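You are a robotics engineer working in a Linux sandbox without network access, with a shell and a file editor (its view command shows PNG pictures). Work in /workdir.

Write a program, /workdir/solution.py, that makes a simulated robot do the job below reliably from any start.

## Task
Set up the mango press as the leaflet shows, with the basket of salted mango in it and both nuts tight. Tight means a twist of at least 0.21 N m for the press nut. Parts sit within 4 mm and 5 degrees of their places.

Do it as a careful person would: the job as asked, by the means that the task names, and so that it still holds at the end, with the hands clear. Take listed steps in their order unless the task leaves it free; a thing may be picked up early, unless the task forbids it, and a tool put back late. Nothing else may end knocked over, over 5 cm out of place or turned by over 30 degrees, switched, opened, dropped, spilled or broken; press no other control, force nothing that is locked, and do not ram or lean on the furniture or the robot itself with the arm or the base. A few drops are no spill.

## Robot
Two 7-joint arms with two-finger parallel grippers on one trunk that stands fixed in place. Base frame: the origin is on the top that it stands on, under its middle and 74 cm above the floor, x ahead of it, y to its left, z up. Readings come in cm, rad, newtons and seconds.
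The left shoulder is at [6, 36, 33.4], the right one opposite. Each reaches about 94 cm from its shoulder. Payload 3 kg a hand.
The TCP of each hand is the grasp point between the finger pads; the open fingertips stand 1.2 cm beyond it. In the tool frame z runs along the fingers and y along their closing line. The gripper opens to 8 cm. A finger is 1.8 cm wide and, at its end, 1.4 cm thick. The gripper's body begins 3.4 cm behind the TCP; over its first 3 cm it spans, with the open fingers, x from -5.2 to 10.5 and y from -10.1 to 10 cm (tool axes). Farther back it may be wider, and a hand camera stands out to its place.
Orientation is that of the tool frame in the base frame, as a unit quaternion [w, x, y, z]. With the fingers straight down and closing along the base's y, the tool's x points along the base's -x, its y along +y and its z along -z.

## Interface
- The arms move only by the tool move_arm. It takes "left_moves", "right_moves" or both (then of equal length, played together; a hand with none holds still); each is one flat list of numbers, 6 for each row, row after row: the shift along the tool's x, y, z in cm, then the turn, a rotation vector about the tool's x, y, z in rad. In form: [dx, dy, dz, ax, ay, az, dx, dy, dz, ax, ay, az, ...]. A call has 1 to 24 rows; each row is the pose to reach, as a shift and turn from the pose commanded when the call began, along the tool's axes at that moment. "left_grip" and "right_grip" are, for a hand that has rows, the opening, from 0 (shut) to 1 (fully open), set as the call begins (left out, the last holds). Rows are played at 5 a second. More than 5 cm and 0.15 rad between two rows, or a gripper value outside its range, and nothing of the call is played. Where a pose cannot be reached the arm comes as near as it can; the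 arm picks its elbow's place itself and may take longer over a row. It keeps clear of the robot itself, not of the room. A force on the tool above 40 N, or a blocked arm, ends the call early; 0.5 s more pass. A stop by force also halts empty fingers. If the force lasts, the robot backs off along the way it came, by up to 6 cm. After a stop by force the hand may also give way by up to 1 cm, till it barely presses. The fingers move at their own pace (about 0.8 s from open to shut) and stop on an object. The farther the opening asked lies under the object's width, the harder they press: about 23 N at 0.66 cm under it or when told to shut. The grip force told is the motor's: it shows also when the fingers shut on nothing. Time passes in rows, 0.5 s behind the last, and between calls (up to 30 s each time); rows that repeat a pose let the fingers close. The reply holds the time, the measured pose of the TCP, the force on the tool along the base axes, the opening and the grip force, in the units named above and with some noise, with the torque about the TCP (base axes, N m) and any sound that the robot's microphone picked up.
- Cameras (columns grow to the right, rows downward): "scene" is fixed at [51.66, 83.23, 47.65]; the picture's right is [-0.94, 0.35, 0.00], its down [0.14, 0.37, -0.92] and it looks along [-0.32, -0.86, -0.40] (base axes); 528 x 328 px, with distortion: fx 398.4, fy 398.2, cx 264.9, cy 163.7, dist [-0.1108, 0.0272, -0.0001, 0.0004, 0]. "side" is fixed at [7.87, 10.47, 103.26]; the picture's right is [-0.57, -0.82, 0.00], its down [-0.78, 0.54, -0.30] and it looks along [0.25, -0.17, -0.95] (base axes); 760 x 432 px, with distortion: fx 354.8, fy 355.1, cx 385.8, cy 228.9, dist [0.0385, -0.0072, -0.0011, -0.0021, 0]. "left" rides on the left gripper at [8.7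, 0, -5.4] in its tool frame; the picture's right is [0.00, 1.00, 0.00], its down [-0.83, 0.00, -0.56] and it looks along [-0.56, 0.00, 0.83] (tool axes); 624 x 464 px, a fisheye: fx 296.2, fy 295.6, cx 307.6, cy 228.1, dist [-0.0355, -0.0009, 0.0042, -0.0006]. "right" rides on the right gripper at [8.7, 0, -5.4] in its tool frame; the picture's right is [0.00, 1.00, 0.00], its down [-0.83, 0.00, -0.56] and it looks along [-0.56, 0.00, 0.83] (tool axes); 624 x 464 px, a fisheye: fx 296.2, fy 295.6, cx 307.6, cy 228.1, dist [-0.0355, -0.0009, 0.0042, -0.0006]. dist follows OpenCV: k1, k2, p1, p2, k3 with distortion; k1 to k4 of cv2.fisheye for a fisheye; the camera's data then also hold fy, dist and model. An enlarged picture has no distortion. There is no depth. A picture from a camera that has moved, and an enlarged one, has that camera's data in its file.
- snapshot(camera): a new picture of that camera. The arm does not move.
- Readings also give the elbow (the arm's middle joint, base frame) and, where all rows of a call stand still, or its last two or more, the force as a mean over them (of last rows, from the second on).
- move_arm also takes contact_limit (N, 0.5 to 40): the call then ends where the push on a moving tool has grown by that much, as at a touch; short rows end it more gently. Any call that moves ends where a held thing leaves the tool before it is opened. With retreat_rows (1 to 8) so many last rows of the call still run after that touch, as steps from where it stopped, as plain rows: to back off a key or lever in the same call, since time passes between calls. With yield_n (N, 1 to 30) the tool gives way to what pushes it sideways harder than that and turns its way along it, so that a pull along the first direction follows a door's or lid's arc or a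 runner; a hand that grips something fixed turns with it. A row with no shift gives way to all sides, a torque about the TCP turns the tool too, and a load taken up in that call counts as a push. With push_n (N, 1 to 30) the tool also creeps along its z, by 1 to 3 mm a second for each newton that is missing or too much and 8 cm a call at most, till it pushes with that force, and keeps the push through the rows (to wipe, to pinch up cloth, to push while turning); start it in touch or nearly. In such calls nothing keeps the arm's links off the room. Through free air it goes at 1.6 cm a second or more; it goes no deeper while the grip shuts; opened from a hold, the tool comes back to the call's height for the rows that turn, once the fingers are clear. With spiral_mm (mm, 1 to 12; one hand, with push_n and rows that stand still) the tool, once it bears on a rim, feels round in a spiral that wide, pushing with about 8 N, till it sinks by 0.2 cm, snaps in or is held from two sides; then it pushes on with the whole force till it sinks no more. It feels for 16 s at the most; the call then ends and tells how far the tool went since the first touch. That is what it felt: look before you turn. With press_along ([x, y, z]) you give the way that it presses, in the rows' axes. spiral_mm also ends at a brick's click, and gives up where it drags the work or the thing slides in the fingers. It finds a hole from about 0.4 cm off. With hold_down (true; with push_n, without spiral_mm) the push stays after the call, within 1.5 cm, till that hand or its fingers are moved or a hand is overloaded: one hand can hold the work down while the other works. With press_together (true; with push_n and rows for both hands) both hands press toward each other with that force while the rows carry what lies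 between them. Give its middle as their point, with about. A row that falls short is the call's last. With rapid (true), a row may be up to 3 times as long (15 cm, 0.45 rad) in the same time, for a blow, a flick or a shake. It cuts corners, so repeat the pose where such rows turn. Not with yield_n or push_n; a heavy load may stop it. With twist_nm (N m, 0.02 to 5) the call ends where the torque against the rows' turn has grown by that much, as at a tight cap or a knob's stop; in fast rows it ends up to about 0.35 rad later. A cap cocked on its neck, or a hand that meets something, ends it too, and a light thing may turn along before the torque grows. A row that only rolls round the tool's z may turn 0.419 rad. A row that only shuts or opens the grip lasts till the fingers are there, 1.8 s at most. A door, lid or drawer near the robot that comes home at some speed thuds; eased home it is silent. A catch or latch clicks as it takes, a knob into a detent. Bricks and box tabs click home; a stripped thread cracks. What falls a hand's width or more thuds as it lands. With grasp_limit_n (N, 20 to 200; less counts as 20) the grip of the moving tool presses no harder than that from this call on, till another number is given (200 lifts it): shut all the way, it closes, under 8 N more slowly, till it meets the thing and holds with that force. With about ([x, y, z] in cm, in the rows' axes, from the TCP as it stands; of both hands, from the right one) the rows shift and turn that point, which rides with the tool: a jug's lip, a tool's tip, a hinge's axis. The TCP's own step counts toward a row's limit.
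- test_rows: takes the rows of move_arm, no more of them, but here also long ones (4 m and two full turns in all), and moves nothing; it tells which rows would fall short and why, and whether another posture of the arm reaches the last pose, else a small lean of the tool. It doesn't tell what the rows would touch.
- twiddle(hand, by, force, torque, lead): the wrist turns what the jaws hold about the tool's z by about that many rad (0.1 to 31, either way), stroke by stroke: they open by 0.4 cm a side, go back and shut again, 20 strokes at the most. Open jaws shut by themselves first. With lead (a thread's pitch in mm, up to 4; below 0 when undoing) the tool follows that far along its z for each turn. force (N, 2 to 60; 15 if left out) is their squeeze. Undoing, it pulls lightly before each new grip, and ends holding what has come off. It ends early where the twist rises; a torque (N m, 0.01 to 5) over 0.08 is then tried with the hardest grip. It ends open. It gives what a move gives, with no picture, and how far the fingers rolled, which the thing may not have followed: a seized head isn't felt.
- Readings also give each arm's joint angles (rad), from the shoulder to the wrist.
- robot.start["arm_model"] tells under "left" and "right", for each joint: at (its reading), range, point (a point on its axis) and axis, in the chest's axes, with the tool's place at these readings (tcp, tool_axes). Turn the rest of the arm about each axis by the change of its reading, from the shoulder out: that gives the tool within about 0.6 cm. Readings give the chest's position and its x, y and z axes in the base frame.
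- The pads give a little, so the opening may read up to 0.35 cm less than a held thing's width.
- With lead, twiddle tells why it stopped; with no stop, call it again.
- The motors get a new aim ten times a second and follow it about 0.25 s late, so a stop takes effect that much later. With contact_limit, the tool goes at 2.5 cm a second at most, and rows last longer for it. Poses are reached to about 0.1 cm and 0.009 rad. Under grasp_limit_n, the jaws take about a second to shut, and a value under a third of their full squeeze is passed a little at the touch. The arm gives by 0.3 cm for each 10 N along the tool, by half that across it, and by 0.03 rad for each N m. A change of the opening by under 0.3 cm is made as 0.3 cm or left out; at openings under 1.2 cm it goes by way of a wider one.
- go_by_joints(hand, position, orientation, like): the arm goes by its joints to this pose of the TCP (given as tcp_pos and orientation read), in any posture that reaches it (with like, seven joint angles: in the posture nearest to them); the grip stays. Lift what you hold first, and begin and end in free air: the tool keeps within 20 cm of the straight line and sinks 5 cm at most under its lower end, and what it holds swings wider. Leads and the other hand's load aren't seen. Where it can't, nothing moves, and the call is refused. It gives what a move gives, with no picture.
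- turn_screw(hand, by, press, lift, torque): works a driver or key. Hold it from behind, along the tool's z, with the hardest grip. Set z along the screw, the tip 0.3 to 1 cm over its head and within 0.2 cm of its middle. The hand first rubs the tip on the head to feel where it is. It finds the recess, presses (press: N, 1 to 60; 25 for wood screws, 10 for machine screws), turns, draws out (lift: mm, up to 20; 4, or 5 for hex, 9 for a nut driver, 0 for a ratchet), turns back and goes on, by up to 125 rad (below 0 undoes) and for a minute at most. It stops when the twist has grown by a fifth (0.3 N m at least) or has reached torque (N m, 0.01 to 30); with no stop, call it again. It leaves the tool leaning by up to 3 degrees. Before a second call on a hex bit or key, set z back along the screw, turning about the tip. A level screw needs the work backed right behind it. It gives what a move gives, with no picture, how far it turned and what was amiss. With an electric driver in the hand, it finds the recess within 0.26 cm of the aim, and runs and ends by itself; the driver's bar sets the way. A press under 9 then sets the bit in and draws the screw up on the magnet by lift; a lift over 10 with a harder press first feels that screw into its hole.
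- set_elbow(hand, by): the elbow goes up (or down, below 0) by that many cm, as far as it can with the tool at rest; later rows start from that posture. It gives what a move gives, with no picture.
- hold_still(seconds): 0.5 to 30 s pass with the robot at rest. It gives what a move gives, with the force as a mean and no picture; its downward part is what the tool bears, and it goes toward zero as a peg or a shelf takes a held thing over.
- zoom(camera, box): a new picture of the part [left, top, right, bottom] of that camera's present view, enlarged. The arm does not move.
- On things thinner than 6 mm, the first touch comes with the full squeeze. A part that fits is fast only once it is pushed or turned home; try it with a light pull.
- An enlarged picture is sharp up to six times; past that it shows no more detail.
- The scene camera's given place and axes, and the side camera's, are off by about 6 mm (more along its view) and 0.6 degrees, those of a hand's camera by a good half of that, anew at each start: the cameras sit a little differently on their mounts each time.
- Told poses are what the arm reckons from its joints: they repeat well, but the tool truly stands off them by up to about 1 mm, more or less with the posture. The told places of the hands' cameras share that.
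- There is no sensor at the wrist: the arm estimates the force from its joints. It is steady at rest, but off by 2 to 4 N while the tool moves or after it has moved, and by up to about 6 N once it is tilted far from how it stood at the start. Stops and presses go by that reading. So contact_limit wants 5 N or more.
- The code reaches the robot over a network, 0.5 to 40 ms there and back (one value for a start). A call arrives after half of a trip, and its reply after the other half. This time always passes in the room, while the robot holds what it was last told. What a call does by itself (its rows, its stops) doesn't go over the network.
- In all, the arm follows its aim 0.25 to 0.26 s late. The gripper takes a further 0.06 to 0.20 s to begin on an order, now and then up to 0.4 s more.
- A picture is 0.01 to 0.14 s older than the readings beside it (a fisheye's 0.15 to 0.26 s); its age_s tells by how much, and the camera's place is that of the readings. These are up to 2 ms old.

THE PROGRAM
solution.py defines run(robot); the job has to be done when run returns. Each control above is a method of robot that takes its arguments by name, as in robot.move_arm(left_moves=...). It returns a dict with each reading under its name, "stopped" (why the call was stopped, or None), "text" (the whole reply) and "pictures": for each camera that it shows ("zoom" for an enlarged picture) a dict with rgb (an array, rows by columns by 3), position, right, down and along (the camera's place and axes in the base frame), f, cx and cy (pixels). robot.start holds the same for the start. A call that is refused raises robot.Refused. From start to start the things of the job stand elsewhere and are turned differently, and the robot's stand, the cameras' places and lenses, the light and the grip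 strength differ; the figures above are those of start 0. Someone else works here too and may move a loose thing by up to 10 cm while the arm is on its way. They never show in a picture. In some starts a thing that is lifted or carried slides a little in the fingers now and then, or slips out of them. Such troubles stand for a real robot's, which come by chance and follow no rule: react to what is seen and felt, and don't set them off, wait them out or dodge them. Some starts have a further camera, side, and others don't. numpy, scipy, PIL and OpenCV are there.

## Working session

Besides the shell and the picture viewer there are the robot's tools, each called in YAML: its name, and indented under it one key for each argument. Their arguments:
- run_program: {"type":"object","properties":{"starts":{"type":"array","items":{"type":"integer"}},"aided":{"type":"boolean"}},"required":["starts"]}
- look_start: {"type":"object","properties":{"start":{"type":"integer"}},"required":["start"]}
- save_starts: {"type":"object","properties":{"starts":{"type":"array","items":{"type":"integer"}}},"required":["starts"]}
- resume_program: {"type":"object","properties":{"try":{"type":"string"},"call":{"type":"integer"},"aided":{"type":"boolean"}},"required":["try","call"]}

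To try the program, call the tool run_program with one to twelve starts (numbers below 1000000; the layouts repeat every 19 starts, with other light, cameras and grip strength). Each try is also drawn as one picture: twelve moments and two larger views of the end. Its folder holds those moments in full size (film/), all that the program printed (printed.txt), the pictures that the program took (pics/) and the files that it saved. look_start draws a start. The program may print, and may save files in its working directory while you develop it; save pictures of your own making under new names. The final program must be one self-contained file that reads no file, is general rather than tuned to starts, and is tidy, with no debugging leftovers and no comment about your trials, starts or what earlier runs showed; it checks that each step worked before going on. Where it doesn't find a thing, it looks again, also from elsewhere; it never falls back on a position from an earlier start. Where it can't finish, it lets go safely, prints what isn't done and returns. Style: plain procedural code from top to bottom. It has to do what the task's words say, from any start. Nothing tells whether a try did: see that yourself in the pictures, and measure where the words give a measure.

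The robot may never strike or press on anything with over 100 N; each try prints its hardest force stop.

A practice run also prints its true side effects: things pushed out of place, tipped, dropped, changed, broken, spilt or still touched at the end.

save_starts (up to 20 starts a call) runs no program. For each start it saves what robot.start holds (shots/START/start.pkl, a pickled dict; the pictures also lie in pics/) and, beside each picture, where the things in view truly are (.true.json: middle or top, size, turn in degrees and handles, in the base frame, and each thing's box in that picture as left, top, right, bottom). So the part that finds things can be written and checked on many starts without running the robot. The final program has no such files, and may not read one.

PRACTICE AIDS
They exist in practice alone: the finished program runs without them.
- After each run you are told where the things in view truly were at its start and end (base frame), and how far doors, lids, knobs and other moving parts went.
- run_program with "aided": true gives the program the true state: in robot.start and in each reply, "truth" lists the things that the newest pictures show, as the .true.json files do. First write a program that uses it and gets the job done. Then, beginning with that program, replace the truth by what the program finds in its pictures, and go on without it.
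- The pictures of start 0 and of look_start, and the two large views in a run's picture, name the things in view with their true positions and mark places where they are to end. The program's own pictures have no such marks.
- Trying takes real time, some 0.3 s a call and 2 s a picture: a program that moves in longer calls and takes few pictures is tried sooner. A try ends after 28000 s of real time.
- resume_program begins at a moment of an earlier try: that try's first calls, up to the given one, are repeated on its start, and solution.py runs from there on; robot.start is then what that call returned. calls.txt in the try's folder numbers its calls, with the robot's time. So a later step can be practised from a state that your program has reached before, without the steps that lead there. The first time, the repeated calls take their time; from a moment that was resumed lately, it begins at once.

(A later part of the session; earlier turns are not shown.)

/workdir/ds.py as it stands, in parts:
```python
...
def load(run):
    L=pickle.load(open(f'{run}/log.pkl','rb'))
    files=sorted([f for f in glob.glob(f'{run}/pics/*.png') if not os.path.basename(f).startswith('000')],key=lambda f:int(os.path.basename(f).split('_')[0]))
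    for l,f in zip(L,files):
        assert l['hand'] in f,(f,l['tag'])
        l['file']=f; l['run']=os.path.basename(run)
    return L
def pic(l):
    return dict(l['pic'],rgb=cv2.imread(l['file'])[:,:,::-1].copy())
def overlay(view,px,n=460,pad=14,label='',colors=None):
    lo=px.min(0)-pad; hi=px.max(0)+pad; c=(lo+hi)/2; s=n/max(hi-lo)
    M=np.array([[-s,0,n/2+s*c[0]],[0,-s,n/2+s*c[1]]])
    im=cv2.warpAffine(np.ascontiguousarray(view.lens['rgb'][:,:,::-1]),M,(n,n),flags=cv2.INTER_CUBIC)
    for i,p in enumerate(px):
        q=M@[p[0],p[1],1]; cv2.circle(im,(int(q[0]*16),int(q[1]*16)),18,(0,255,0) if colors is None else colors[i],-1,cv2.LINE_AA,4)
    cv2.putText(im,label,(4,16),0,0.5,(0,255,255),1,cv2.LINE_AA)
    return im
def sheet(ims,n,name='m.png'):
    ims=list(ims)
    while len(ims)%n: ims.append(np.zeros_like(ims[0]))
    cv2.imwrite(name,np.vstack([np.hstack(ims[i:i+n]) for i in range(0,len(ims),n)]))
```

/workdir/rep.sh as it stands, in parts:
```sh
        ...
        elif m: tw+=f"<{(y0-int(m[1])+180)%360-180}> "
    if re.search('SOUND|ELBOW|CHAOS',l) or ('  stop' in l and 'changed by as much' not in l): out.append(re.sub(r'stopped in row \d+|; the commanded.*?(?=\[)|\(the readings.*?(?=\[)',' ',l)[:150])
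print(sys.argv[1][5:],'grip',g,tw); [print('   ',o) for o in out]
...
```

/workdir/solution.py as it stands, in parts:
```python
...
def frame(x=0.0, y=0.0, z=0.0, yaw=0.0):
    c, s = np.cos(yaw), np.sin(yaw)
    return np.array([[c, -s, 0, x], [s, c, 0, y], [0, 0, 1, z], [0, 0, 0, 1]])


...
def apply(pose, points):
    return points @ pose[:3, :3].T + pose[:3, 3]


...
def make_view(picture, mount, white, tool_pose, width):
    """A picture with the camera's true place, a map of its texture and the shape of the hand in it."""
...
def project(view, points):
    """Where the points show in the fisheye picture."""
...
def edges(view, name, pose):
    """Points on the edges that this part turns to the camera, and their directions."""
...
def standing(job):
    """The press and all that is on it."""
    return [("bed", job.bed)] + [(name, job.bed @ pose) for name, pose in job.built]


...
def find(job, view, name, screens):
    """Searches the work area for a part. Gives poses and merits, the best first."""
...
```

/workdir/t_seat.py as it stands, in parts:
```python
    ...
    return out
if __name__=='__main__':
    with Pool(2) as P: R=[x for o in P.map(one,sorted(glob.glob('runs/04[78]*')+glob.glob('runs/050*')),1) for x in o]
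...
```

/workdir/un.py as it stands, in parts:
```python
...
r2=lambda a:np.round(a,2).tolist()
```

run_program:
  starts: [111,118,113,117,20,27]
  aided: true

```text
start 111: the program ran to its end; ended at 3196 s after 1869 calls; force stops 0; side effects: none; picture: runs/064_start111/film.png
truly, at the start (base frame, cm): brine dish middle [38.4, 22.0, 2.1], turned 11.0 degrees; mango basket middle [38.8, -16.2, 4.3], turned -90.0 degrees; pressing plate middle [23.4, 21.2, 2.3], turned -5.0 degrees; pressure block middle [21.9, 10.6, 3.5], turned 175.0 degrees; press bar middle [23.8, -18.9, 1.6], turned -90.0 degrees; press nut middle [30.0, -13.2, 1.5], turned -90.0 degrees; press nut middle [29.8, -21.4, 1.5], turned -150.0 degrees; mango press leaflet middle [60.6, -4.4, 13.3], turned -91.0 degrees; press bed middle [33.0, 3.3, 8.6], turned -90.0 degrees; press work board middle [33.0, 3.3, 0.4], turned -90.0 degrees
truly, at the end (base frame, cm): brine dish middle [33.0, 3.3, 4.2], turned -60.0 degrees; mango basket middle [33.0, 3.2, 6.8], turned -60.0 degrees; pressing plate middle [38.2, 29.7, 2.3], turned -51.0 degrees; pressure block middle [17.9, 22.1, 2.5], turned -31.0 degrees; press bar middle [23.8, -18.9, 1.6], turned -90.0 degrees; press nut middle [30.0, -13.2, 1.5], turned -90.0 degrees; press nut middle [35.9, -20.5, 1.5], turned 174.0 degrees; mango press leaflet middle [60.6, -4.4, 13.3], turned -91.0 degrees

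start 118: the program ran to its end; ended at 648 s after 596 calls; force stops 0; side effects: none; picture: runs/064_start118/film.png
truly, at the start (base frame, cm): brine dish middle [38.2, 22.8, 2.1], turned -90.0 degrees; mango basket middle [40.3, -16.1, 4.3], turned -113.0 degrees; pressing plate middle [24.0, 22.7, 2.3], turned 83.0 degrees; pressure block middle [21.3, 32.7, 3.5], turned -58.0 degrees; press bar middle [23.8, -18.9, 1.6], turned -90.0 degrees; press nut middle [29.5, -23.6, 1.5], turned -26.0 degrees; press nut middle [39.0, -26.3, 1.5], turned 78.0 degrees; mango press leaflet middle [58.7, 0.0, 13.3], turned -87.0 degrees; press bed middle [33.0, 3.3, 8.6], turned -90.0 degrees; press work board middle [33.0, 3.3, 0.4], turned -90.0 degrees
truly, at the end (base frame, cm): brine dish middle [33.1, 3.3, 4.2], turned -123.0 degrees; mango basket middle [33.1, 3.4, 6.8], turned -115.0 degrees; pressing plate middle [17.4, 14.8, 1.5], turned -93.0 degrees; pressure block middle [21.3, 32.7, 3.5], turned -58.0 degrees; press bar middle [23.8, -18.9, 1.6], turned -90.0 degrees; press nut middle [29.5, -23.6, 1.5], turned -26.0 degrees; press nut middle [39.0, -26.3, 1.5], turned 78.0 degrees; press bed middle [33.0, 3.3, 8.6], turned -90.0 degrees; press work board middle [33.0, 3.3, 0.4], turned -90.0 degrees; mango press leaflet middle [58.7, 0.0, 13.3], turned -87.0 degrees

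start 113: the program ran to its end; ended at 1877 s after 1068 calls; force stops 0; side effects: none; picture: runs/064_start113/film.png
truly, at the start (base frame, cm): brine dish middle [33.2, 27.8, 2.1], turned -90.0 degrees; mango basket middle [33.7, -9.5, 4.3], turned -111.0 degrees; pressing plate middle [22.2, 24.8, 2.3], turned -76.0 degrees; pressure block middle [31.6, 37.1, 3.5], turned -137.0 degrees; press bar middle [17.3, -17.4, 1.6], turned 109.0 degrees; press nut middle [25.0, -12.5, 1.5], turned -75.0 degrees; press nut middle [31.4, -22.1, 1.5], turned 158.0 degrees; mango press leaflet middle [55.3, 9.6, 13.3], turned -90.0 degrees; press bed middle [28.0, 8.3, 8.6], turned -90.0 degrees
truly, at the end (base frame, cm): brine dish middle [28.1, 8.4, 4.2], turned -77.0 degrees; mango basket middle [28.0, 8.3, 6.8], turned -35.0 degrees; pressing plate middle [42.0, -5.7, 2.0], turned -52.0 degrees; pressure block middle [41.0, 74.6, 2.0], turned 167.0 degrees; press bar middle [17.3, -17.4, 1.6], turned 109.0 degrees; press nut middle [31.0, -10.7, 1.5], turned -90.0 degrees; press nut middle [31.4, -22.1, 1.5], turned 158.0 degrees; mango press leaflet middle [55.3, 9.6, 13.3], turned -90.0 degrees

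start 117: the program ran to its end; ended at 3445 s after 1928 calls; force stops 0; side effects: none; picture: runs/064_start117/film.png
truly, at the start (base frame, cm): brine dish middle [38.2, 22.8, 2.1], turned -90.0 degrees; mango basket middle [38.8, -16.2, 4.3], turned -90.0 degrees; pressing plate middle [26.0, 21.8, 2.3], turned -90.0 degrees; pressure block middle [22.2, 13.8, 3.5], turned -158.0 degrees; press bar middle [23.8, -18.9, 1.6], turned -90.0 degrees; press nut middle [22.4, -3.8, 1.5], turned 80.0 degrees; press nut middle [30.5, -25.7, 1.5], turned -90.0 degrees; mango press leaflet middle [56.8, -4.5, 13.3], turned -89.0 degrees
truly, at the end (base frame, cm): brine dish middle [33.1, 3.3, 4.2], turned -77.0 degrees; mango basket middle [33.1, 3.4, 6.8], turned -92.0 degrees; pressing plate middle [15.8, -25.3, 3.6], turned -10.0 degrees; pressure block middle [36.1, 30.0, 3.5], turned -148.0 degrees; press bar middle [23.8, -18.9, 1.6], turned -90.0 degrees; press nut middle [22.4, -3.8, 1.5], turned 80.0 degrees; press nut middle [36.1, -15.7, 1.5], turned -120.0 degrees; mango press leaflet middle [56.8, -4.5, 13.3], turned -89.0 degrees

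start 20: the program ran to its end; ended at 2654 s after 1523 calls; force stops 0; side effects: none; picture: runs/064_start20/film.png
truly, at the start (base frame, cm): brine dish middle [38.2, 22.8, 2.1], turned -90.0 degrees; mango basket middle [38.8, -16.2, 4.3], turned -90.0 degrees; pressing plate middle [27.1, 23.9, 2.3], turned -175.0 degrees; pressure block middle [26.8, 33.9, 3.5], turned 39.0 degrees; press bar middle [23.8, -18.9, 1.6], turned -90.0 degrees; press nut middle [22.0, -1.2, 1.5], turned 27.0 degrees; press nut middle [31.2, -11.7, 1.5], turned -154.0 degrees; mango press leaflet middle [58.2, 2.5, 13.3], turned -95.0 degrees; press bed middle [33.0, 3.3, 8.6], turned -90.0 degrees; press work board middle [33.0, 3.3, 0.4], turned -90.0 degrees
truly, at the end (base frame, cm): brine dish middle [33.0, 3.3, 4.2], turned -121.0 degrees; mango basket middle [33.0, 3.4, 6.8], turned -90.0 degrees; pressing plate middle [15.6, -15.2, 1.5], turned 130.0 degrees; pressure block middle [34.0, 25.9, 3.5], turned 144.0 degrees; press bar middle [23.8, -18.9, 1.6], turned -90.0 degrees; press nut middle [24.6, 27.1, 1.5], turned 63.0 degrees; press nut middle [31.2, -11.7, 1.5], turned -154.0 degrees; mango press leaflet middle [58.2, 2.5, 13.3], turned -95.0 degrees
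Trying the basket again: while reaching for the basket: stopped in row 7 (right hand): the force on the tool changed by as much as was asked.

start 27: the program ran to its end; ended at 2193 s after 1710 calls; force stops 0; side effects: none; picture: runs/064_start27/film.png
truly, at the start (base frame, cm): brine dish middle [38.2, 22.8, 2.1], turned -90.0 degrees; mango basket middle [37.4, -15.3, 4.3], turned -90.0 degrees; pressing plate middle [21.7, 21.8, 2.3], turned 29.0 degrees; pressure block middle [37.6, 32.8, 3.5], turned -131.0 degrees; press bar middle [23.8, -18.9, 1.6], turned -90.0 degrees; press nut middle [30.0, -13.2, 1.5], turned -90.0 degrees; press nut middle [28.5, -24.0, 1.5], turned -171.0 degrees; mango press leaflet middle [57.7, 9.5, 13.3], turned -93.0 degrees; press bed middle [33.0, 3.3, 8.6], turned -90.0 degrees; press work board middle [33.0, 3.3, 0.4], turned -90.0 degrees
truly, at the end (base frame, cm): brine dish middle [33.0, 3.3, 4.2], turned -121.0 degrees; mango basket middle [33.1, 3.3, 6.8], turned -90.0 degrees; pressing plate middle [16.6, -13.5, 1.5], turned -36.0 degrees; pressure block middle [32.8, 24.7, 2.8], turned 30.0 degrees; press bar middle [23.8, -18.9, 1.6], turned -90.0 degrees; press nut middle [30.0, -13.2, 1.5], turned -90.0 degrees; press nut middle [35.9, 27.4, 1.5], turned -123.0 degrees; mango press leaflet middle [57.7, 9.5, 13.3], turned -93.0 degrees
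```

```bash
cd /workdir; for s in 111 118; do echo "== $s"; grep -E "CHAOS|SHIFT|LET GO|ELBOW|stop|SOUND|none" runs/064_start$s/log.txt | sed -E 's/stopped in row [0-9]+//; s/; the commanded.*//' | cut -c1-170 | uniq | head -75; done
```

```text
== 111
[160 p20]   stop FORCE move_arm  (left hand): the force on the tool changed by as much as was asked
[168 p22] SHIFT plate left [23.55, 21.45, 3.84] -150 -> [30.04, 26.94, 7.52] 60 lean -25 68 cost 19.5 room 1.9
[217 p24] LET GO the plate had to be stood in the open first
[223 p25] CHAOS laid plate [[([32.8, 28.7, 2.5], 141)]] after tries 1
[234 p25] SHIFT plate left [30.26, 27.07, 3.84] -150 -> [18.55, 42.54, 6.72] 60 lean -25 68 cost 8.3 room 4.2
[244 p26] LET GO the plate has been moved
[256 p26] SHIFT plate right [32.92, 28.96, 3.68] 21 -> [37.95, 25.47, 4.55] -180 lean -20 52 cost 12.0 room 2.0
[266 p27] LET GO the plate has been moved
[279 p27] SHIFT plate right [33.27, 29.05, 3.8] 37 -> [37.94, 30.47, 4.67] -180 lean -20 52 cost 22.6 room 0.7
[325 p29]   stop FORCE move_arm  (right hand): the force on the tool changed by as much as was asked
[325 p29] LET GO the plate had to be stood in the open first
[349 p29] LET GO while taking the right arm aside: the arm fell short
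[358 p29] LET GO while taking the right arm aside: the arm fell short
[368 p29] LET GO while taking the right arm aside: the arm fell short
[378 p29] LET GO while taking the right arm aside: the arm fell short
[388 p29] LET GO while taking the right arm aside: the arm fell short
[397 p29] LET GO while taking the right arm aside: the arm fell short
[407 p29] LET GO while taking the right arm aside: the arm fell short
[416 p29] LET GO while taking the right arm aside: the arm fell short
[426 p29] LET GO while taking the right arm aside: the arm fell short
[426 p29] CHAOS FAILED plate [[([32.8, 28.7, 2.5], 141)]]
[455 p31] SHIFT block left [21.66, 10.6, 4.96] 30 -> [16.73, 27.28, 3.48] -80 lean -20 55 cost 34.1 room 1.2
[488 p33] LET GO the block had to be stood in the open first
[493 p34] CHAOS laid block [[([17.9, 22.1, 2.5], 148)]] after tries 1
[601 p46] SHIFT block right [16.9, 27.18, 4.16] 150 -> [14.01, -22.9, 3.48] 80 lean -20 55 cost 21.4 room 2.0
[610 p47] LET GO the block is no longer where it was
[808 p59] SHIFT block left [26.1, -32.48, 2.6] -93 -> [38.0, -23.53, 3.38] -30 lean 0 0 cost 9.9 room 2.5
[825 p60] LET GO the block is no longer where it was
[983 p67] PLAN block none
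[983 p67] SHIFT block right [18.9, 22.18, 3.4] -176 -> [27.95, 25.46, 3.38] 150 lean 0 0 cost 6.5 room 4.3
[998 p68] LET GO the block is no longer where it was
[1229 p80] PLAN block none
[1229 p80] SHIFT block left [25.67, -6.82, 4.96] 30 -> [30.34, 20.29, 4.28] 60 lean -20 55 cost 18.0 room 0.7
[1236 p81] LET GO the block is no longer where it was
[1474 p93] SHIFT block left [25.66, -6.84, 4.96] 30 -> [17.77, 23.78, 3.48] -80 lean -20 55 cost 24.6 room 0.7
[1481 p94] LET GO the block is no longer where it was
[1640 p101] PLAN block none
[1640 p101] SHIFT block right [19.04, 22.18, 3.39] 1 -> [27.95, 20.46, 3.37] 90 lean 10 10 cost 8.0 room 4.5
[1655 p102] LET GO the block is no longer where it was
[1886 p114] PLAN block none
[1886 p114] LET GO neither hand can get at the block
[2102 p126] SHIFT block left [25.6, -6.99, 4.96] 30 -> [16.97, -8.42, 3.48] -80 lean -20 55 cost 40.3 room 0.7
[2109 p127] LET GO the block has been moved
[2109 p127] PLAN block none
[2109 p127] LET GO neither hand can get at the block
[2339 p139] PLAN block none
[2339 p139] SHIFT block right [18.85, 22.13, 3.4] -177 -> [27.95, 25.46, 3.38] 150 lean 0 0 cost 16.6 room 4.4
[2354 p140] LET GO the block is no longer where it was
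[2574 p152] SHIFT block right [18.36, 22.04, 2.6] 140 -> [27.95, 20.46, 3.38] 90 lean 0 0 cost 6.6 room 2.5
[2583 p153] LET GO the block is no longer where it was
[2650 p157] PLAN block none
[2650 p157] SHIFT block right [19.61, 22.75, 4.5] 90 -> [28.01, -31.94, 2.88] -40 lean -20 55 cost 8.1 room 4.5
[2657 p158] LET GO the block is no longer where it was
[2657 p158] CHAOS FAILED block [[([17.9, 22.1, 2.5], 148)]]
[2950 p173] CHAOS flip the nut lay upside down
[2950 p173] LET GO None
[3044 p176] CHAOS flip the nut lay upside down
[3044 p176] LET GO None
[3063 p176]   stop FORCE move_arm  (left hand): the force on the tool changed by as much as was asked
[3137 p179] CHAOS flip the nut lay upside down
[3137 p179] LET GO None
[3157 p179]   stop FORCE move_arm  (right hand): the force on the tool changed by as much as was asked
[3188 p181]   stop move_arm  (right hand): the held thing left the tool
[3188 p181] CHAOS flip while lifting the nut:  (right hand): the held thing left the tool
[3188 p181] LET GO None
== 118
[122 p13]   stop FORCE move_arm  (right hand): the force on the tool changed by as much as was asked
[171 p20]   stop FORCE move_arm  (right hand): the force on the tool changed by as much as was asked
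[176 p22] SHIFT plate right [23.71, 22.36, 3.84] 60 -> [20.41, 17.14, 7.52] 60 lean -25 68 cost 11.4 room 1.9
[201 p24]   stop move_arm  (right hand): the held thing left the tool
[201 p24] LET GO while taking the plate into the open:  (right hand): the held thing left the tool
[219 p24] PLAN plate none
[219 p24] SHIFT plate left [24.23, 22.48, 3.84] 150 -> [35.72, 29.41, 7.52] 80 lean -25 68 cost 21.1 room 1.3
[276 p26] LET GO the plate had to be stood in the open first
[282 p27] CHAOS laid plate [[([36.6, 32.4, 2.5], 141)]] after tries 2
[295 p27] SHIFT plate left [35.85, 29.63, 3.84] -120 -> [35.34, 42.37, 6.72] 100 lean -25 68 cost 8.0 room 1.6
[305 p28] LET GO the plate has been moved
[316 p28] SHIFT plate right [36.5, 32.55, 3.76] 33 -> [37.86, 25.17, 4.69] -180 lean -20 52 cost 11.3 room 2.7
[326 p29] LET GO the plate has been moved
[336 p29] SHIFT plate left [36.79, 32.78, 3.8] 80 -> [32.85, 30.17, 4.66] 60 lean -20 52 cost 21.4 room 1.8
[374 p31]   stop FORCE move_arm  (left hand): the force on the tool changed by as much as was asked
[374 p31] LET GO the plate had to be stood in the open first
[391 p31] SHIFT plate left [33.07, 30.3, 3.84] -150 -> [15.27, -6.81, 6.72] -80 lean -25 68 cost 6.4 room 2.9
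[401 p32] LET GO the plate has been moved
[409 p32] SHIFT plate left [33.69, 30.67, 3.84] -150 -> [32.67, 26.3, 7.52] 60 lean -25 68 cost 17.0 room 2.4
[441 p34]   stop move_arm  (left hand): the held thing left the tool
[441 p34] LET GO while taking the plate into the open:  (left hand): the held thing left the tool
[453 p34] SHIFT plate right [33.25, 30.44, 3.92] 30 -> [16.36, 12.91, 6.72] 60 lean -25 68 cost 12.3 room 2.1
[496 p36] LET GO the plate had to be stood in the open first
[502 p37] CHAOS laid plate [[([17.4, 14.8, 1.5], 180)]] after tries 6
[517 p38] LET GO the plate has been moved
[517 p38] SHIFT plate right [17.43, 14.64, 3.09] -143 -> [37.86, 25.17, 4.51] -180 lean -20 52 cost 14.2 room 1.6
[535 p39] LET GO the plate is no longer where it was
[570 p41] PLAN plate none
[576 p41] SHIFT plate right [17.96, 15.25, 3.22] 59 -> [27.86, 20.16, 3.91] 90 lean 0 0 cost 8.4 room 2.1
[587 p42] LET GO the plate has been moved
[587 p42] SHIFT plate right [17.45, 14.65, 3.08] -116 -> [37.86, 25.17, 4.71] -180 lean -20 52 cost 24.6 room 1.6
[607 p43] LET GO the plate is no longer where it was
[614 p43] LET GO while going to look at the board: the arm fell short
[615 p43] LET GO while going to look at the board: the arm fell short
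[617 p43] LET GO while going to look at the board: the arm fell short
[618 p43] LET GO while going to look at the board: the arm fell short
[620 p43] LET GO while going to look at the board: the arm fell short
[621 p43] LET GO while going to look at the board: the arm fell short
[622 p43] LET GO while going to look at the board: the arm fell short
[624 p43] LET GO while going to look at the board: the arm fell short
[624 p43] CHAOS FAILED plate [[([17.4, 14.8, 1.5], 180)]]
[625 p43] LET GO while going to look at the board: the arm fell short
[627 p43] LET GO while going to look at the board: the arm fell short
[628 p43] LET GO while going to look at the board: the arm fell short
[630 p43] LET GO while going to look at the board: the arm fell short
[631 p43] LET GO while going to look at the board: the arm fell short
[633 p43] LET GO while going to look at the board: the arm fell short
[634 p43] LET GO while going to look at the board: the arm fell short
[636 p43] LET GO while going to look at the board: the arm fell short
[637 p43] LET GO while going to look at the board: the arm fell short
[638 p43] LET GO while going to look at the board: the arm fell short
[640 p43] LET GO while going to look at the board: the arm fell short
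[641 p43] LET GO while going to look at the board: the arm fell short
[641 p43] CHAOS FAILED block [[([21.3, 32.7, 3.5], 0)]]
[643 p43] CHAOS flip while going to look at the board: the arm fell short
[643 p43] LET GO None
[644 p43] CHAOS flip while going to look at the board: the arm fell short
[644 p43] LET GO None
[646 p43] CHAOS flip while going to look at the board: the arm fell short
[646 p43] LET GO None
[647 p43] CHAOS flip while going to look at the board: the arm fell short
[647 p43] LET GO None
```

```bash
cd /workdir && for s in 113 117 20 27; do echo "== $s"; grep -E "CHAOS|SHIFT|LET GO|ELBOW|stop|SOUND" runs/064_start$s/log.txt | grep -v "changed by as much" | sed -E 's/stopped in row [0-9]+//; s/; the commanded.*//; s/ cost.*//; s/LET GO (the (plate|block|nut) )?//' | cut -c1-140 | uniq -f2 | head -62; done
```

```text
== 113
[160 p20] ELBOW gap 3.6 [2.91, -40.18, 65.6] [35.73, -12.82, 25.06]
[161 p20] ELBOW gap 3.6 [2.91, -40.18, 65.6] [35.73, -12.84, 25.05]
[162 p20] ELBOW gap 3.6 [2.91, -40.18, 65.6] [35.73, -12.84, 25.04]
[181 p22] ELBOW gap 3.5 [3.1, -40.19, 65.71] [35.76, -12.91, 24.99]
[182 p22] ELBOW gap 3.6 [3.09, -40.09, 65.69] [35.77, -12.9, 24.97]
[241 p29] CHAOS picked plate tries 1
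[241 p29] None
[263 p29] SHIFT block left [31.66, 37.17, 4.96] -150 -> [22.79, 46.97, 3.48] 60 lean -20 55
[299 p31] while taking the block into the open: the arm fell short
[305 p31]   stop move_arm  (left hand): the held thing left the tool
[305 p31] SOUND heard: thud
[316 p31] SHIFT block left [31.7, 37.01, 5.0] -150 -> [23.44, 38.56, 4.28] 40 lean -20 55
[324 p32] has been moved
[324 p32] SHIFT block left [36.09, 47.75, 2.38] 71 -> [27.9, 35.26, 3.17] 60 lean 50 50
[342 p33] has been moved
[342 p33] SHIFT block left [36.04, 47.72, 2.38] 70 -> [27.9, 35.26, 3.17] 60 lean 50 50
[384 p35]   stop move_arm  (left hand): the held thing left the tool
[384 p35] SOUND heard: thud
[384 p35] while taking the block into the open:  (left hand): the held thing left the tool
[387 p35] SHIFT block left [36.09, 47.68, 2.37] 72 -> [27.9, 35.26, 3.17] 60 lean 50 50
[390 p36] is no longer where it was
[591 p46]   stop move_arm  (right hand): the held thing left the tool
[591 p46] SOUND heard: thud
[591 p46] while taking the right arm aside:  (right hand): the held thing left the tool
[609 p47] is no longer where it was
[862 p59] SHIFT block left [31.86, -23.75, 3.26] -87 -> [33.1, -18.72, 4.19] 0 lean 40 -22
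[879 p60] is no longer where it was
[1112 p72] SHIFT block left [31.92, -23.4, 3.39] 95 -> [33.08, -13.72, 4.0] -150 lean -10 52
[1136 p73] is no longer where it was
[1229 p78] neither hand can get at the block
[1447 p90] CHAOS FAILED block [[([41.0, 74.6, 2.0], 90)]]
[1745 p104]   stop move_arm  (left hand): the held thing left the tool
[1745 p104] CHAOS flip while lifting the nut:  (left hand): the held thing left the tool
[1745 p104] None
[1771 p106]   stop move_arm  (left hand): the held thing left the tool
[1771 p106] CHAOS flip while lifting the nut:  (left hand): the held thing left the tool
[1771 p106] None
[1779 p107] CHAOS flip the nut has been moved
[1779 p107] None
[1850 p110] CHAOS flip the nut lay upside down
[1850 p110] None
[1855 p110] ELBOW gap 0.9 [-3.29, -42.81, 64.0] [31.06, -10.71, 33.93]
== 117
[178 p22] SHIFT plate right [25.83, 21.7, 3.84] 30 -> [15.95, -24.72, 6.72] 80 lean -25 68
[228 p24] had to be stood in the open first
[234 p25] CHAOS laid plate [[([15.8, -25.3, 3.6], 90)]] after tries 1
[243 p25] SHIFT plate left [15.95, -24.47, 3.04] -90 -> [33.09, 23.63, 7.52] 80 lean -25 68
[254 p26] is no longer where it was
[437 p35] neither hand can get at the plate
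[641 p47] was not found
[818 p56] neither hand can get at the plate
[2416 p137] CHAOS FAILED plate [[([15.8, -25.3, 3.6], 90)]]
[2633 p149] SHIFT block right [21.94, 13.83, 4.96] 0 -> [41.74, 32.9, 4.28] 180 lean -20 55
[2682 p151] had to be stood in the open first
[2688 p152] CHAOS laid block [[([42.7, 33.3, 2.8], 90)]] after tries 1
[2812 p164] SHIFT block left [41.57, 32.8, 4.96] 30 -> [22.39, 41.25, 3.48] 20 lean -20 55
[2818 p165] has been moved
[2818 p165] SHIFT block left [43.31, 33.41, 3.4] 1 -> [38.04, 25.3, 3.38] -30 lean 0 0
[2834 p166] has been moved
[2842 p166] SHIFT block right [43.05, 33.32, 3.36] -1 -> [38.04, 30.3, 4.08] -180 lean -20 42
[2895 p168] had to be stood in the open first
[2908 p168]   stop REFUSED go_by_joints was refused (it found no way there; nothing moved)
[2917 p168] while taking the right arm aside: the arm fell short
[2996 p168] CHAOS FAILED block [[([42.7, 33.3, 2.8], 90)]]
[3256 p183] CHAOS flip the nut lay upside down
[3256 p183] None
[3260 p183]   stop move_arm  (right hand): the held thing left the tool
[3260 p183] SOUND heard: thud
[3266 p184] CHAOS flip the nut has been moved
[3266 p184] None
[3334 p187] CHAOS flip the nut lay upside down
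[3334 p187] None
[3425 p190] CHAOS flip the nut lay upside down
[3425 p190] None
[3439 p190]   stop move_arm  (right hand): the held thing left the tool
[3439 p190] SOUND heard: thud
== 20
[225 p26] SHIFT plate left [27.22, 23.96, 3.84] 180 -> [14.31, -13.36, 6.72] -40 lean -25 68
[274 p28] had to be stood in the open first
[280 p29] CHAOS laid plate [[([15.6, -15.2, 1.5], 180)]] after tries 1
[280 p29] SHIFT plate left [14.43, -13.14, 3.04] -120 -> [35.69, -21.72, 7.52] 180 lean -25 68
[296 p30] has been moved
[307 p30] SHIFT plate left [15.21, -15.78, 3.12] -102 -> [33.0, -23.6, 3.93] -150 lean 0 0
[317 p31] has been moved
[328 p31] SHIFT plate left [15.63, -15.1, 2.8] -102 -> [33.0, -23.6, 3.95] -150 lean 0 0
[354 p33] is no longer where it was
[490 p40] SHIFT plate left [16.14, -14.43, 3.15] -120 -> [33.0, -23.6, 3.94] -150 lean 0 0
[518 p42] is no longer where it was
[611 p47] SHIFT plate left [16.64, -15.2, 3.39] -180 -> [33.0, -23.6, 3.96] -150 lean 0 0
[623 p48] has been moved
[636 p48] SHIFT plate left [15.71, -15.12, 2.89] -170 -> [33.0, -23.6, 4.0] -150 lean 0 0
[664 p50] is no longer where it was
[720 p53] SHIFT plate left [15.54, -15.05, 3.25] -141 -> [33.0, -23.6, 4.15] -150 lean 0 0
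[749 p55] is no longer where it was
[972 p67] SHIFT plate left [15.41, -15.25, 3.54] 145 -> [33.0, -23.6, 3.92] -150 lean 0 0
[1008 p69] is no longer where it was
[1246 p81] SHIFT plate left [15.22, -17.28, 3.05] -120 -> [18.21, 41.84, 6.72] 40 lean -25 68
[1264 p82] is no longer where it was
[1321 p85] SHIFT plate left [16.33, -15.18, 3.13] -18 -> [33.0, -23.6, 3.95] -30 lean 0 0
[1335 p86] has been moved
[1348 p86] SHIFT plate right [15.69, -15.15, 3.03] 166 -> [32.89, 20.4, 4.71] 120 lean -20 52
[1354 p86] ELBOW gap 2.3 [-3.5, -46.29, 62.89] [26.45, -17.76, 23.09]
[1356 p86] ELBOW gap 1.4 [-5.1, -47.2, 62.01] [27.53, -18.52, 27.07]
[1356 p86] ELBOW gap 1.4 [-5.1, -47.2, 62.01] [27.52, -18.52, 27.05]
[1358 p86] ELBOW gap 1.4 [-1.51, -47.21, 63.19] [22.05, -16.73, 21.02]
[1359 p86] ELBOW gap 1.4 [-1.4, -47.18, 63.21] [22.1, -16.72, 21.03]
[1360 p87] is no longer where it was
[1366 p87] ELBOW gap 0.1 [-3.32, -48.5, 62.09] [24.24, -17.26, 27.0]
[1440 p92] SHIFT plate left [15.24, -15.15, 3.32] -39 -> [33.0, -23.6, 3.91] -30 lean 0 0
[1459 p93] has been moved
[1459 p93] CHAOS FAILED plate [[([15.6, -15.2, 1.5], 180)]]
[1601 p100] SHIFT block left [26.83, 34.08, 4.96] -150 -> [28.75, 40.84, 3.48] 60 lean -20 55
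[1624 p102] while reaching for the block: the arm fell short
[1679 p105] SHIFT block right [26.63, 33.77, 4.96] 90 -> [40.59, 21.23, 4.28] 140 lean -20 55
[1719 p107] had to be stood in the open first
[1726 p108] CHAOS laid block [[([40.9, 20.5, 2.8], 90)]] after tries 2
[1836 p120] SHIFT block right [40.41, 21.33, 4.96] -30 -> [19.75, -35.06, 3.48] -20 lean -20 55
[1846 p121] has been moved
[1846 p121] SHIFT block right [41.19, 20.38, 3.32] 139 -> [37.88, 25.41, 3.3] 150 lean 30 30
[1865 p122] has been moved
[1865 p122] SHIFT block right [41.23, 20.3, 3.36] -40 -> [37.89, 20.41, 4.08] 120 lean -20 42
[1874 p122]   stop REFUSED go_by_joints was refused (it found no way there; nothing moved)
[1893 p123] has been moved
[1893 p123] SHIFT block right [41.16, 20.34, 3.32] 139 -> [37.88, 25.41, 3.3] 150 lean 30 30
[1915 p124] has been moved
[1915 p124] SHIFT block right [41.22, 20.33, 3.36] -40 -> [37.89, 20.41, 4.08] 120 lean -20 42
[1924 p124]   stop REFUSED go_by_joints was refused (it found no way there; nothing moved)
[1942 p125] has been moved
[1958 p125] SHIFT block left [41.2, 20.32, 3.36] -40 -> [32.88, 25.4, 3.35] -150 lean -20 -20
[1995 p127] had to be stood in the open first
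[2011 p127] SHIFT block right [32.61, 25.24, 3.37] 30 -> [37.88, 25.41, 4.0] -180 lean -10 52
[2022 p128] has been moved
[2022 p128] SHIFT block right [32.7, 25.5, 3.38] -149 -> [37.88, 25.41, 4.0] -180 lean -10 52
[2056 p130] has been moved
[2062 p130] SHIFT block right [32.42, 25.28, 3.37] 30 -> [37.88, 25.41, 4.0] -180 lean -10 52
[2075 p131] has been moved
[2086 p131] SHIFT block left [32.8, 25.56, 3.36] -149 -> [27.86, 30.39, 4.08] -30 lean -20 42
[2094 p132] has been moved
[2106 p132] SHIFT block right [32.42, 25.5, 3.38] 31 -> [37.88, 25.41, 4.0] -180 lean -10 52
== 27
[178 p22] SHIFT plate left [21.81, 21.8, 3.84] 180 -> [27.34, 36.42, 7.52] 60 lean -25 68
[217 p24] while taking the plate into the open: the arm fell short
[249 p24] SHIFT plate right [21.64, 21.52, 3.88] 90 -> [16.31, -15.78, 6.72] 80 lean -25 68
[298 p26] had to be stood in the open first
[304 p27] CHAOS laid plate [[([16.6, -13.5, 1.5], 180)]] after tries 2
[313 p27] SHIFT plate left [16.43, -15.56, 3.04] -120 -> [14.76, -15.53, 6.72] -40 lean -25 68
[321 p28] is no longer where it was
[358 p30] SHIFT plate left [14.81, -11.93, 3.05] -90 -> [13.95, -11.07, 6.72] -60 lean -25 68
[364 p31] is no longer where it was
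[495 p38] SHIFT plate left [16.85, -12.8, 3.11] -140 -> [37.92, -13.62, 3.91] -120 lean 0 0
[523 p40] is no longer where it was
[564 p42] SHIFT plate left [14.97, -12.02, 3.05] -120 -> [31.42, 21.33, 7.52] 60 lean -25 68
[572 p43] is no longer where it was
[612 p45] SHIFT plate right [14.95, -11.98, 3.05] -120 -> [35.58, -20.12, 7.52] -80 lean -25 68
[624 p46] has been moved
[624 p46] neither hand can get at the plate
[662 p48] SHIFT plate left [14.9, -11.96, 3.05] -90 -> [38.11, -18.2, 7.52] -120 lean -25 68
[668 p49] has been moved
[668 p49] neither hand can get at the plate
[711 p51] SHIFT plate left [14.96, -11.95, 3.05] -120 -> [35.21, 42.41, 6.72] 40 lean -25 68
[718 p52] is no longer where it was
[756 p54] SHIFT plate left [14.8, -11.91, 3.05] -90 -> [14.15, -13.13, 6.72] -40 lean -25 68
[761 p55] has been moved
[761 p55] neither hand can get at the plate
[799 p57] SHIFT plate left [15.05, -12.31, 3.83] -90 -> [15.56, -11.47, 6.91] -60 lean -25 68
[805 p58] is no longer where it was
[805 p58] CHAOS FAILED plate [[([16.6, -13.5, 1.5], 180)]]
[848 p60] SHIFT block left [37.62, 33.04, 4.96] -120 -> [17.78, 24.0, 3.48] -80 lean -20 55
[880 p62] while taking the block into the open: the arm fell short
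[912 p62] SHIFT block left [37.6, 32.86, 4.94] -120 -> [32.43, 32.34, 4.28] 80 lean -20 55
[948 p64] had to be stood in the open first
[954 p65] CHAOS laid block [[([32.8, 31.4, 2.8], 90)]] after tries 2
[1079 p77] SHIFT block left [32.61, 32.44, 4.96] -150 -> [24.08, 40.77, 3.48] 20 lean -20 55
[1087 p78] has been moved
[1103 p78] SHIFT block left [32.63, 30.86, 3.38] 80 -> [32.89, 30.38, 4.0] 60 lean -10 52
[1109 p79] has been moved
[1122 p79] SHIFT block left [32.71, 31.08, 3.36] -99 -> [27.89, 30.38, 4.08] -30 lean -20 42
[1128 p80] has been moved
[1142 p80] SHIFT block left [32.58, 30.9, 3.38] 81 -> [32.89, 30.38, 4.0] 60 lean -10 52
[1149 p81] has been moved
[1160 p81] SHIFT block left [32.73, 31.31, 3.25] 81 -> [32.9, 25.38, 4.19] -150 lean 40 -22
[1204 p83] while taking the block into the open: the arm fell short
[1219 p83] SHIFT block left [32.64, 31.14, 3.35] -99 -> [27.89, 30.38, 4.08] -30 lean -20 42
[1225 p84] has been moved
[1240 p84] SHIFT block right [33.31, 26.17, 3.4] 119 -> [32.9, 25.38, 3.38] 120 lean 0 0
[1281 p86] had to be stood in the open first
[1292 p86] SHIFT block right [32.9, 25.38, 3.38] 120 -> [32.9, 25.38, 3.38] 120 lean 0 0
[1336 p88] had to be stood in the open first
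[1348 p88] SHIFT block right [32.9, 25.38, 3.38] 120 -> [32.9, 25.38, 3.38] 120 lean 0 0
[1392 p90] had to be stood in the open first
[1404 p90] SHIFT block right [32.9, 25.38, 3.38] 120 -> [32.9, 25.38, 3.38] 120 lean 0 0
[1451 p92] had to be stood in the open first
[1462 p92] SHIFT block right [32.9, 25.38, 3.38] 120 -> [32.9, 25.38, 3.38] 120 lean 0 0
[1510 p94] had to be stood in the open first
[1521 p94] SHIFT block right [32.9, 25.38, 3.38] 120 -> [32.9, 25.38, 3.38] 120 lean 0 0
[1568 p96] had to be stood in the open first
[1574 p96] CHAOS FAILED block [[([33.4, 25.2, 2.8], 90)]]
[1878 p111] CHAOS flip the nut lay upside down
[1878 p111] None
[1971 p114] CHAOS flip the nut lay upside down
[1971 p114] None
[2074 p117] CHAOS flip the nut lay upside down
```

```bash
cd /workdir && grep -E "^\[(2[7-9][0-9]|3[0-5][0-9]) " runs/064_start111/log.txt | cut -c1-260 | tail -32; echo; grep -E "^\[(58[0-9]|59[0-9]|60[0-9]|61[0-5]) " runs/064_start118/log.txt | cut -c1-260 | tail -22
```

```text
[274 p27] go_by_joints ('right', [10.18, -31.71, 65.49], [10.18, -31.71, 65.49], [1.17, -0.07, -0.27, 2.33, -0.22, 0.74, 0.84]) 
[279 p27]   no: left hand would fall short: row 1, 2 (row 1: joint 2, 4 at its end (1 is at the shoulder); short by 3.3 cm and
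[279 p27]   no: right hand would fall short: row 4, 5 (row 4: the arm would meet the other arm; short by 2.3 cm and 1.012 rad;
[279 p27]   no: right hand would fall short: row 3, 4, 5 (row 3: the arm would meet the other arm; short by 0.5 cm and 0.279 r
[279 p27]   no: right hand would fall short: row 3, 4, 5 (row 3: the arm would meet the other arm; short by 0.0 cm and 0.122 r
[279 p27] SHIFT plate right [33.27, 29.05, 3.8] 37 -> [37.94, 30.47, 4.67] -180 lean -20 52 cost 22.6 room 0.7
[288 p27] go_by_joints ('right', [11.4, -26.41, 64.19], [11.4, -26.41, 64.19], [0.85, 0.09, 0.28, 2.2, -0.31, 0.63, 0.82]) 
[290 p28]   locate plate [33.62, 29.39, 3.63] 0.58 err [0.82, 0.69, 2.63] tilt 141 yaw 92
[305 p29]   locate plate [33.51, 29.29, 3.78] 0.42 err [0.71, 0.59, 2.78] tilt 141 yaw 92
[315 p29]   grip 38.7 7.03
[325 p29]   stop FORCE move_arm stopped in row 5 (right hand): the force on the tool changed by as much as was asked; the commanded pose now lies on the row's line, as far along as t [([57.99, 26.03, 38.97], [0.2, 0.6, 0.3]), ([37.97, 30.51, 4.73], [-0.9, 0.4,
[325 p29] LET GO the plate had to be stood in the open first
[334 p29] go_by_joints ('right', [16.3, -14.22, 55.4], [3.51, -10.4, 53.49], [1.9, 0.71, -0.81, 1.63, -0.55, 0.76, -1.48]) 
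[337 p29] go_by_joints ('right', [5.09, -11.7, 55.2], [8.12, -12.88, 56.4], [1.67, 0.56, -0.55, 1.6, -0.57, 1.13, -1.29]) 
[339 p29] go_by_joints ('right', [10.0, -14.5, 57.68], [11.09, -15.07, 58.01], [1.5, 0.48, -0.45, 1.59, -0.45, 1.35, -1.13]) 
[349 p29] LET GO while taking the right arm aside: the arm fell short
[358 p29] LET GO while taking the right arm aside: the arm fell short

[587 p42]   locate plate [17.98, 15.68, 3.12] 0.09 err [0.58, 0.88, 3.12] tilt 180 yaw -93
[587 p42] LET GO the plate has been moved
[587 p42]   no: right hand would fall short: row 5, 6 (row 5: the arm would meet the other arm; short by 2.2 cm and 0.646 rad;
[587 p42]   no: right hand would fall short: row 6, 7 (row 6: the arm would meet the other arm; short by 2.5 cm and 0.89 rad; 
[587 p42]   no: right hand would fall short: row 5, 6 (row 5: the arm would meet the other arm; short by 2.0 cm and 0.262 rad;
[587 p42]   no: right hand would fall short: row 5, 6 (row 5: the arm would meet the other arm; short by 2.8 cm and 0.489 rad;
[587 p42] SHIFT plate right [17.45, 14.65, 3.08] -116 -> [37.86, 25.17, 4.71] -180 lean -20 52 cost 24.6 room 1.6
[601 p42] go_by_joints ('right', [13.99, -19.9, 60.69], [13.71, -19.8, 60.71], [0.99, 0.33, 0.3, 1.77, 0.08, 1.29, -2.54]) 
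[604 p42] go_by_joints ('right', [14.2, -18.8, 59.89], [14.2, -18.8, 59.89], [0.99, 0.38, 0.32, 1.7, 0.02, 1.36, -2.69]) 
[607 p43]   locate plate [17.21, 14.32, 2.71] 0.16 err [-0.19, -0.48, 2.71] tilt 180 yaw -93
[607 p43] LET GO the plate is no longer where it was
[614 p43] LET GO while going to look at the board: the arm fell short
[615 p43] LET GO while going to look at the board: the arm fell short
```

```bash
cd /workdir
cat > t_blk.py <<'P'
import sys
from un import *
def view_of(l):
    v=make_view(ds.pic(l),l['mount'],l['white'],l['tool'],l['opening']); return v
def job_of(l): return Record(board=l['board'],bed=l['bed'],built=l['built'],upset=l['upset'],loose=[])
def tr(l,name): return [t for t in l['truth'] or [] if t['name']=={'block':'pressure block','plate':'pressing plate'}[name]]
if __name__=='__main__':
  ims=[]
  for run,idx in (('064_start20',(121,122,123,127,128,129)),('064_start27',(78,79,81,83)),('064_start117',(165,166))):
    L=ds.load('runs/'+run)
    for i in idx:
        l=L[i]; v=view_of(l); job=job_of(l); t=tr(l,'block')[0]; c=np.array(t['centre'])
        H=[h for h in find(job,v,'block',standing(job)) if np.linalg.norm((h[0]@frame(z=2.7))[:2,3]-c[:2])<2]
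        best=H[0]; opp=[h for h in H if h[0][:3,2]@best[0][:3,2]<0][:1]
        lab=f"{run[-3:]}:{i} {best[1]:.2f} / {opp[0][1] if opp else 0:.2f}"; print(lab,t,r2(best[0][:3,2]),r2((best[0]@frame(z=2.7))[:3,3]))
        pts,_=edges(v,'block',best[0]); ims.append(ds.overlay(v,project(v,apply(best[0],pts)),330,pad=22,label=lab))
  ds.sheet(ims,4)
P
python3 t_blk.py
```

```text
t20:121 0.53 / 0.38 {'name': 'pressure block', 'centre': [40.9, 20.5, 2.8], 'size': [4.0, 4.0, 5.4], 'yaw': 50.0, 'tilt': 90, 'foot_top_z': [0.1, 5.6]} [-0.76, 0.64, -0.0] [41.01, 20.48, 2.79]
t20:122 0.56 / 0.47 {'name': 'pressure block', 'centre': [40.9, 20.5, 2.8], 'size': [4.0, 4.0, 5.4], 'yaw': 50.0, 'tilt': 90, 'foot_top_z': [0.1, 5.6]} [0.76, -0.65, 0.0] [41.77, 19.82, 2.8]
t20:123 0.52 / 0.39 {'name': 'pressure block', 'centre': [40.9, 20.5, 2.8], 'size': [4.0, 4.0, 5.4], 'yaw': 50.0, 'tilt': 90, 'foot_top_z': [0.1, 5.6]} [-0.77, 0.64, -0.0] [41.0, 20.51, 2.79]
t20:127 0.62 / 0.43 {'name': 'pressure block', 'centre': [33.0, 25.7, 2.8], 'size': [4.0, 4.0, 5.4], 'yaw': -60.0, 'tilt': 90, 'foot_top_z': [0.1, 5.5]} [0.86, 0.51, -0.0] [33.04, 25.7, 2.79]
t20:128 0.55 / 0.48 {'name': 'pressure block', 'centre': [33.0, 25.7, 2.8], 'size': [4.0, 4.0, 5.4], 'yaw': -60.0, 'tilt': 90, 'foot_top_z': [0.1, 5.5]} [-0.86, -0.52, -0.0] [32.2, 25.21, 2.79]
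t20:129 0.70 / 0.39 {'name': 'pressure block', 'centre': [33.0, 25.7, 2.8], 'size': [4.0, 4.0, 5.4], 'yaw': -60.0, 'tilt': 90, 'foot_top_z': [0.1, 5.5]} [-0.86, -0.5, -0.0] [32.08, 25.08, 2.78]
t27:78 0.52 / 0.39 {'name': 'pressure block', 'centre': [32.8, 31.4, 2.8], 'size': [4.0, 4.0, 5.4], 'yaw': 171.0, 'tilt': 90, 'foot_top_z': [0.7, 4.9]} [0.15, 0.99, -0.0] [32.75, 31.37, 2.79]
t27:79 0.68 / 0.56 {'name': 'pressure block', 'centre': [32.8, 31.4, 2.8], 'size': [4.0, 4.0, 5.4], 'yaw': 171.0, 'tilt': 90, 'foot_top_z': [0.7, 4.9]} [-0.16, -0.99, -0.0] [32.52, 30.51, 2.79]
t27:81 0.69 / 0.46 {'name': 'pressure block', 'centre': [32.8, 31.4, 2.8], 'size': [4.0, 4.0, 5.4], 'yaw': 171.0, 'tilt': 90, 'foot_top_z': [0.7, 4.9]} [0.15, 0.99, -0.0] [32.73, 31.41, 2.8]
t27:83 0.58 / 0.40 {'name': 'pressure block', 'centre': [33.6, 25.8, 2.8], 'size': [4.0, 4.0, 5.4], 'yaw': 30.0, 'tilt': 90, 'foot_top_z': [0.4, 5.2]} [0.49, -0.87, -0.0] [33.55, 25.74, 2.8]
117:165 0.58 / 0.47 {'name': 'pressure block', 'centre': [42.7, 33.3, 2.8], 'size': [4.0, 4.0, 5.4], 'yaw': 90.0, 'tilt': 90, 'foot_top_z': [0.1, 5.6]} [-1.0, 0.01, 0.0] [42.76, 33.33, 2.8]
117:166 0.66 / 0.61 {'name': 'pressure block', 'centre': [42.7, 33.3, 2.8], 'size': [4.0, 4.0, 5.4], 'yaw': 90.0, 'tilt': 90, 'foot_top_z': [0.1, 5.6]} [1.0, -0.01, -0.0] [43.82, 33.33, 2.8]
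```

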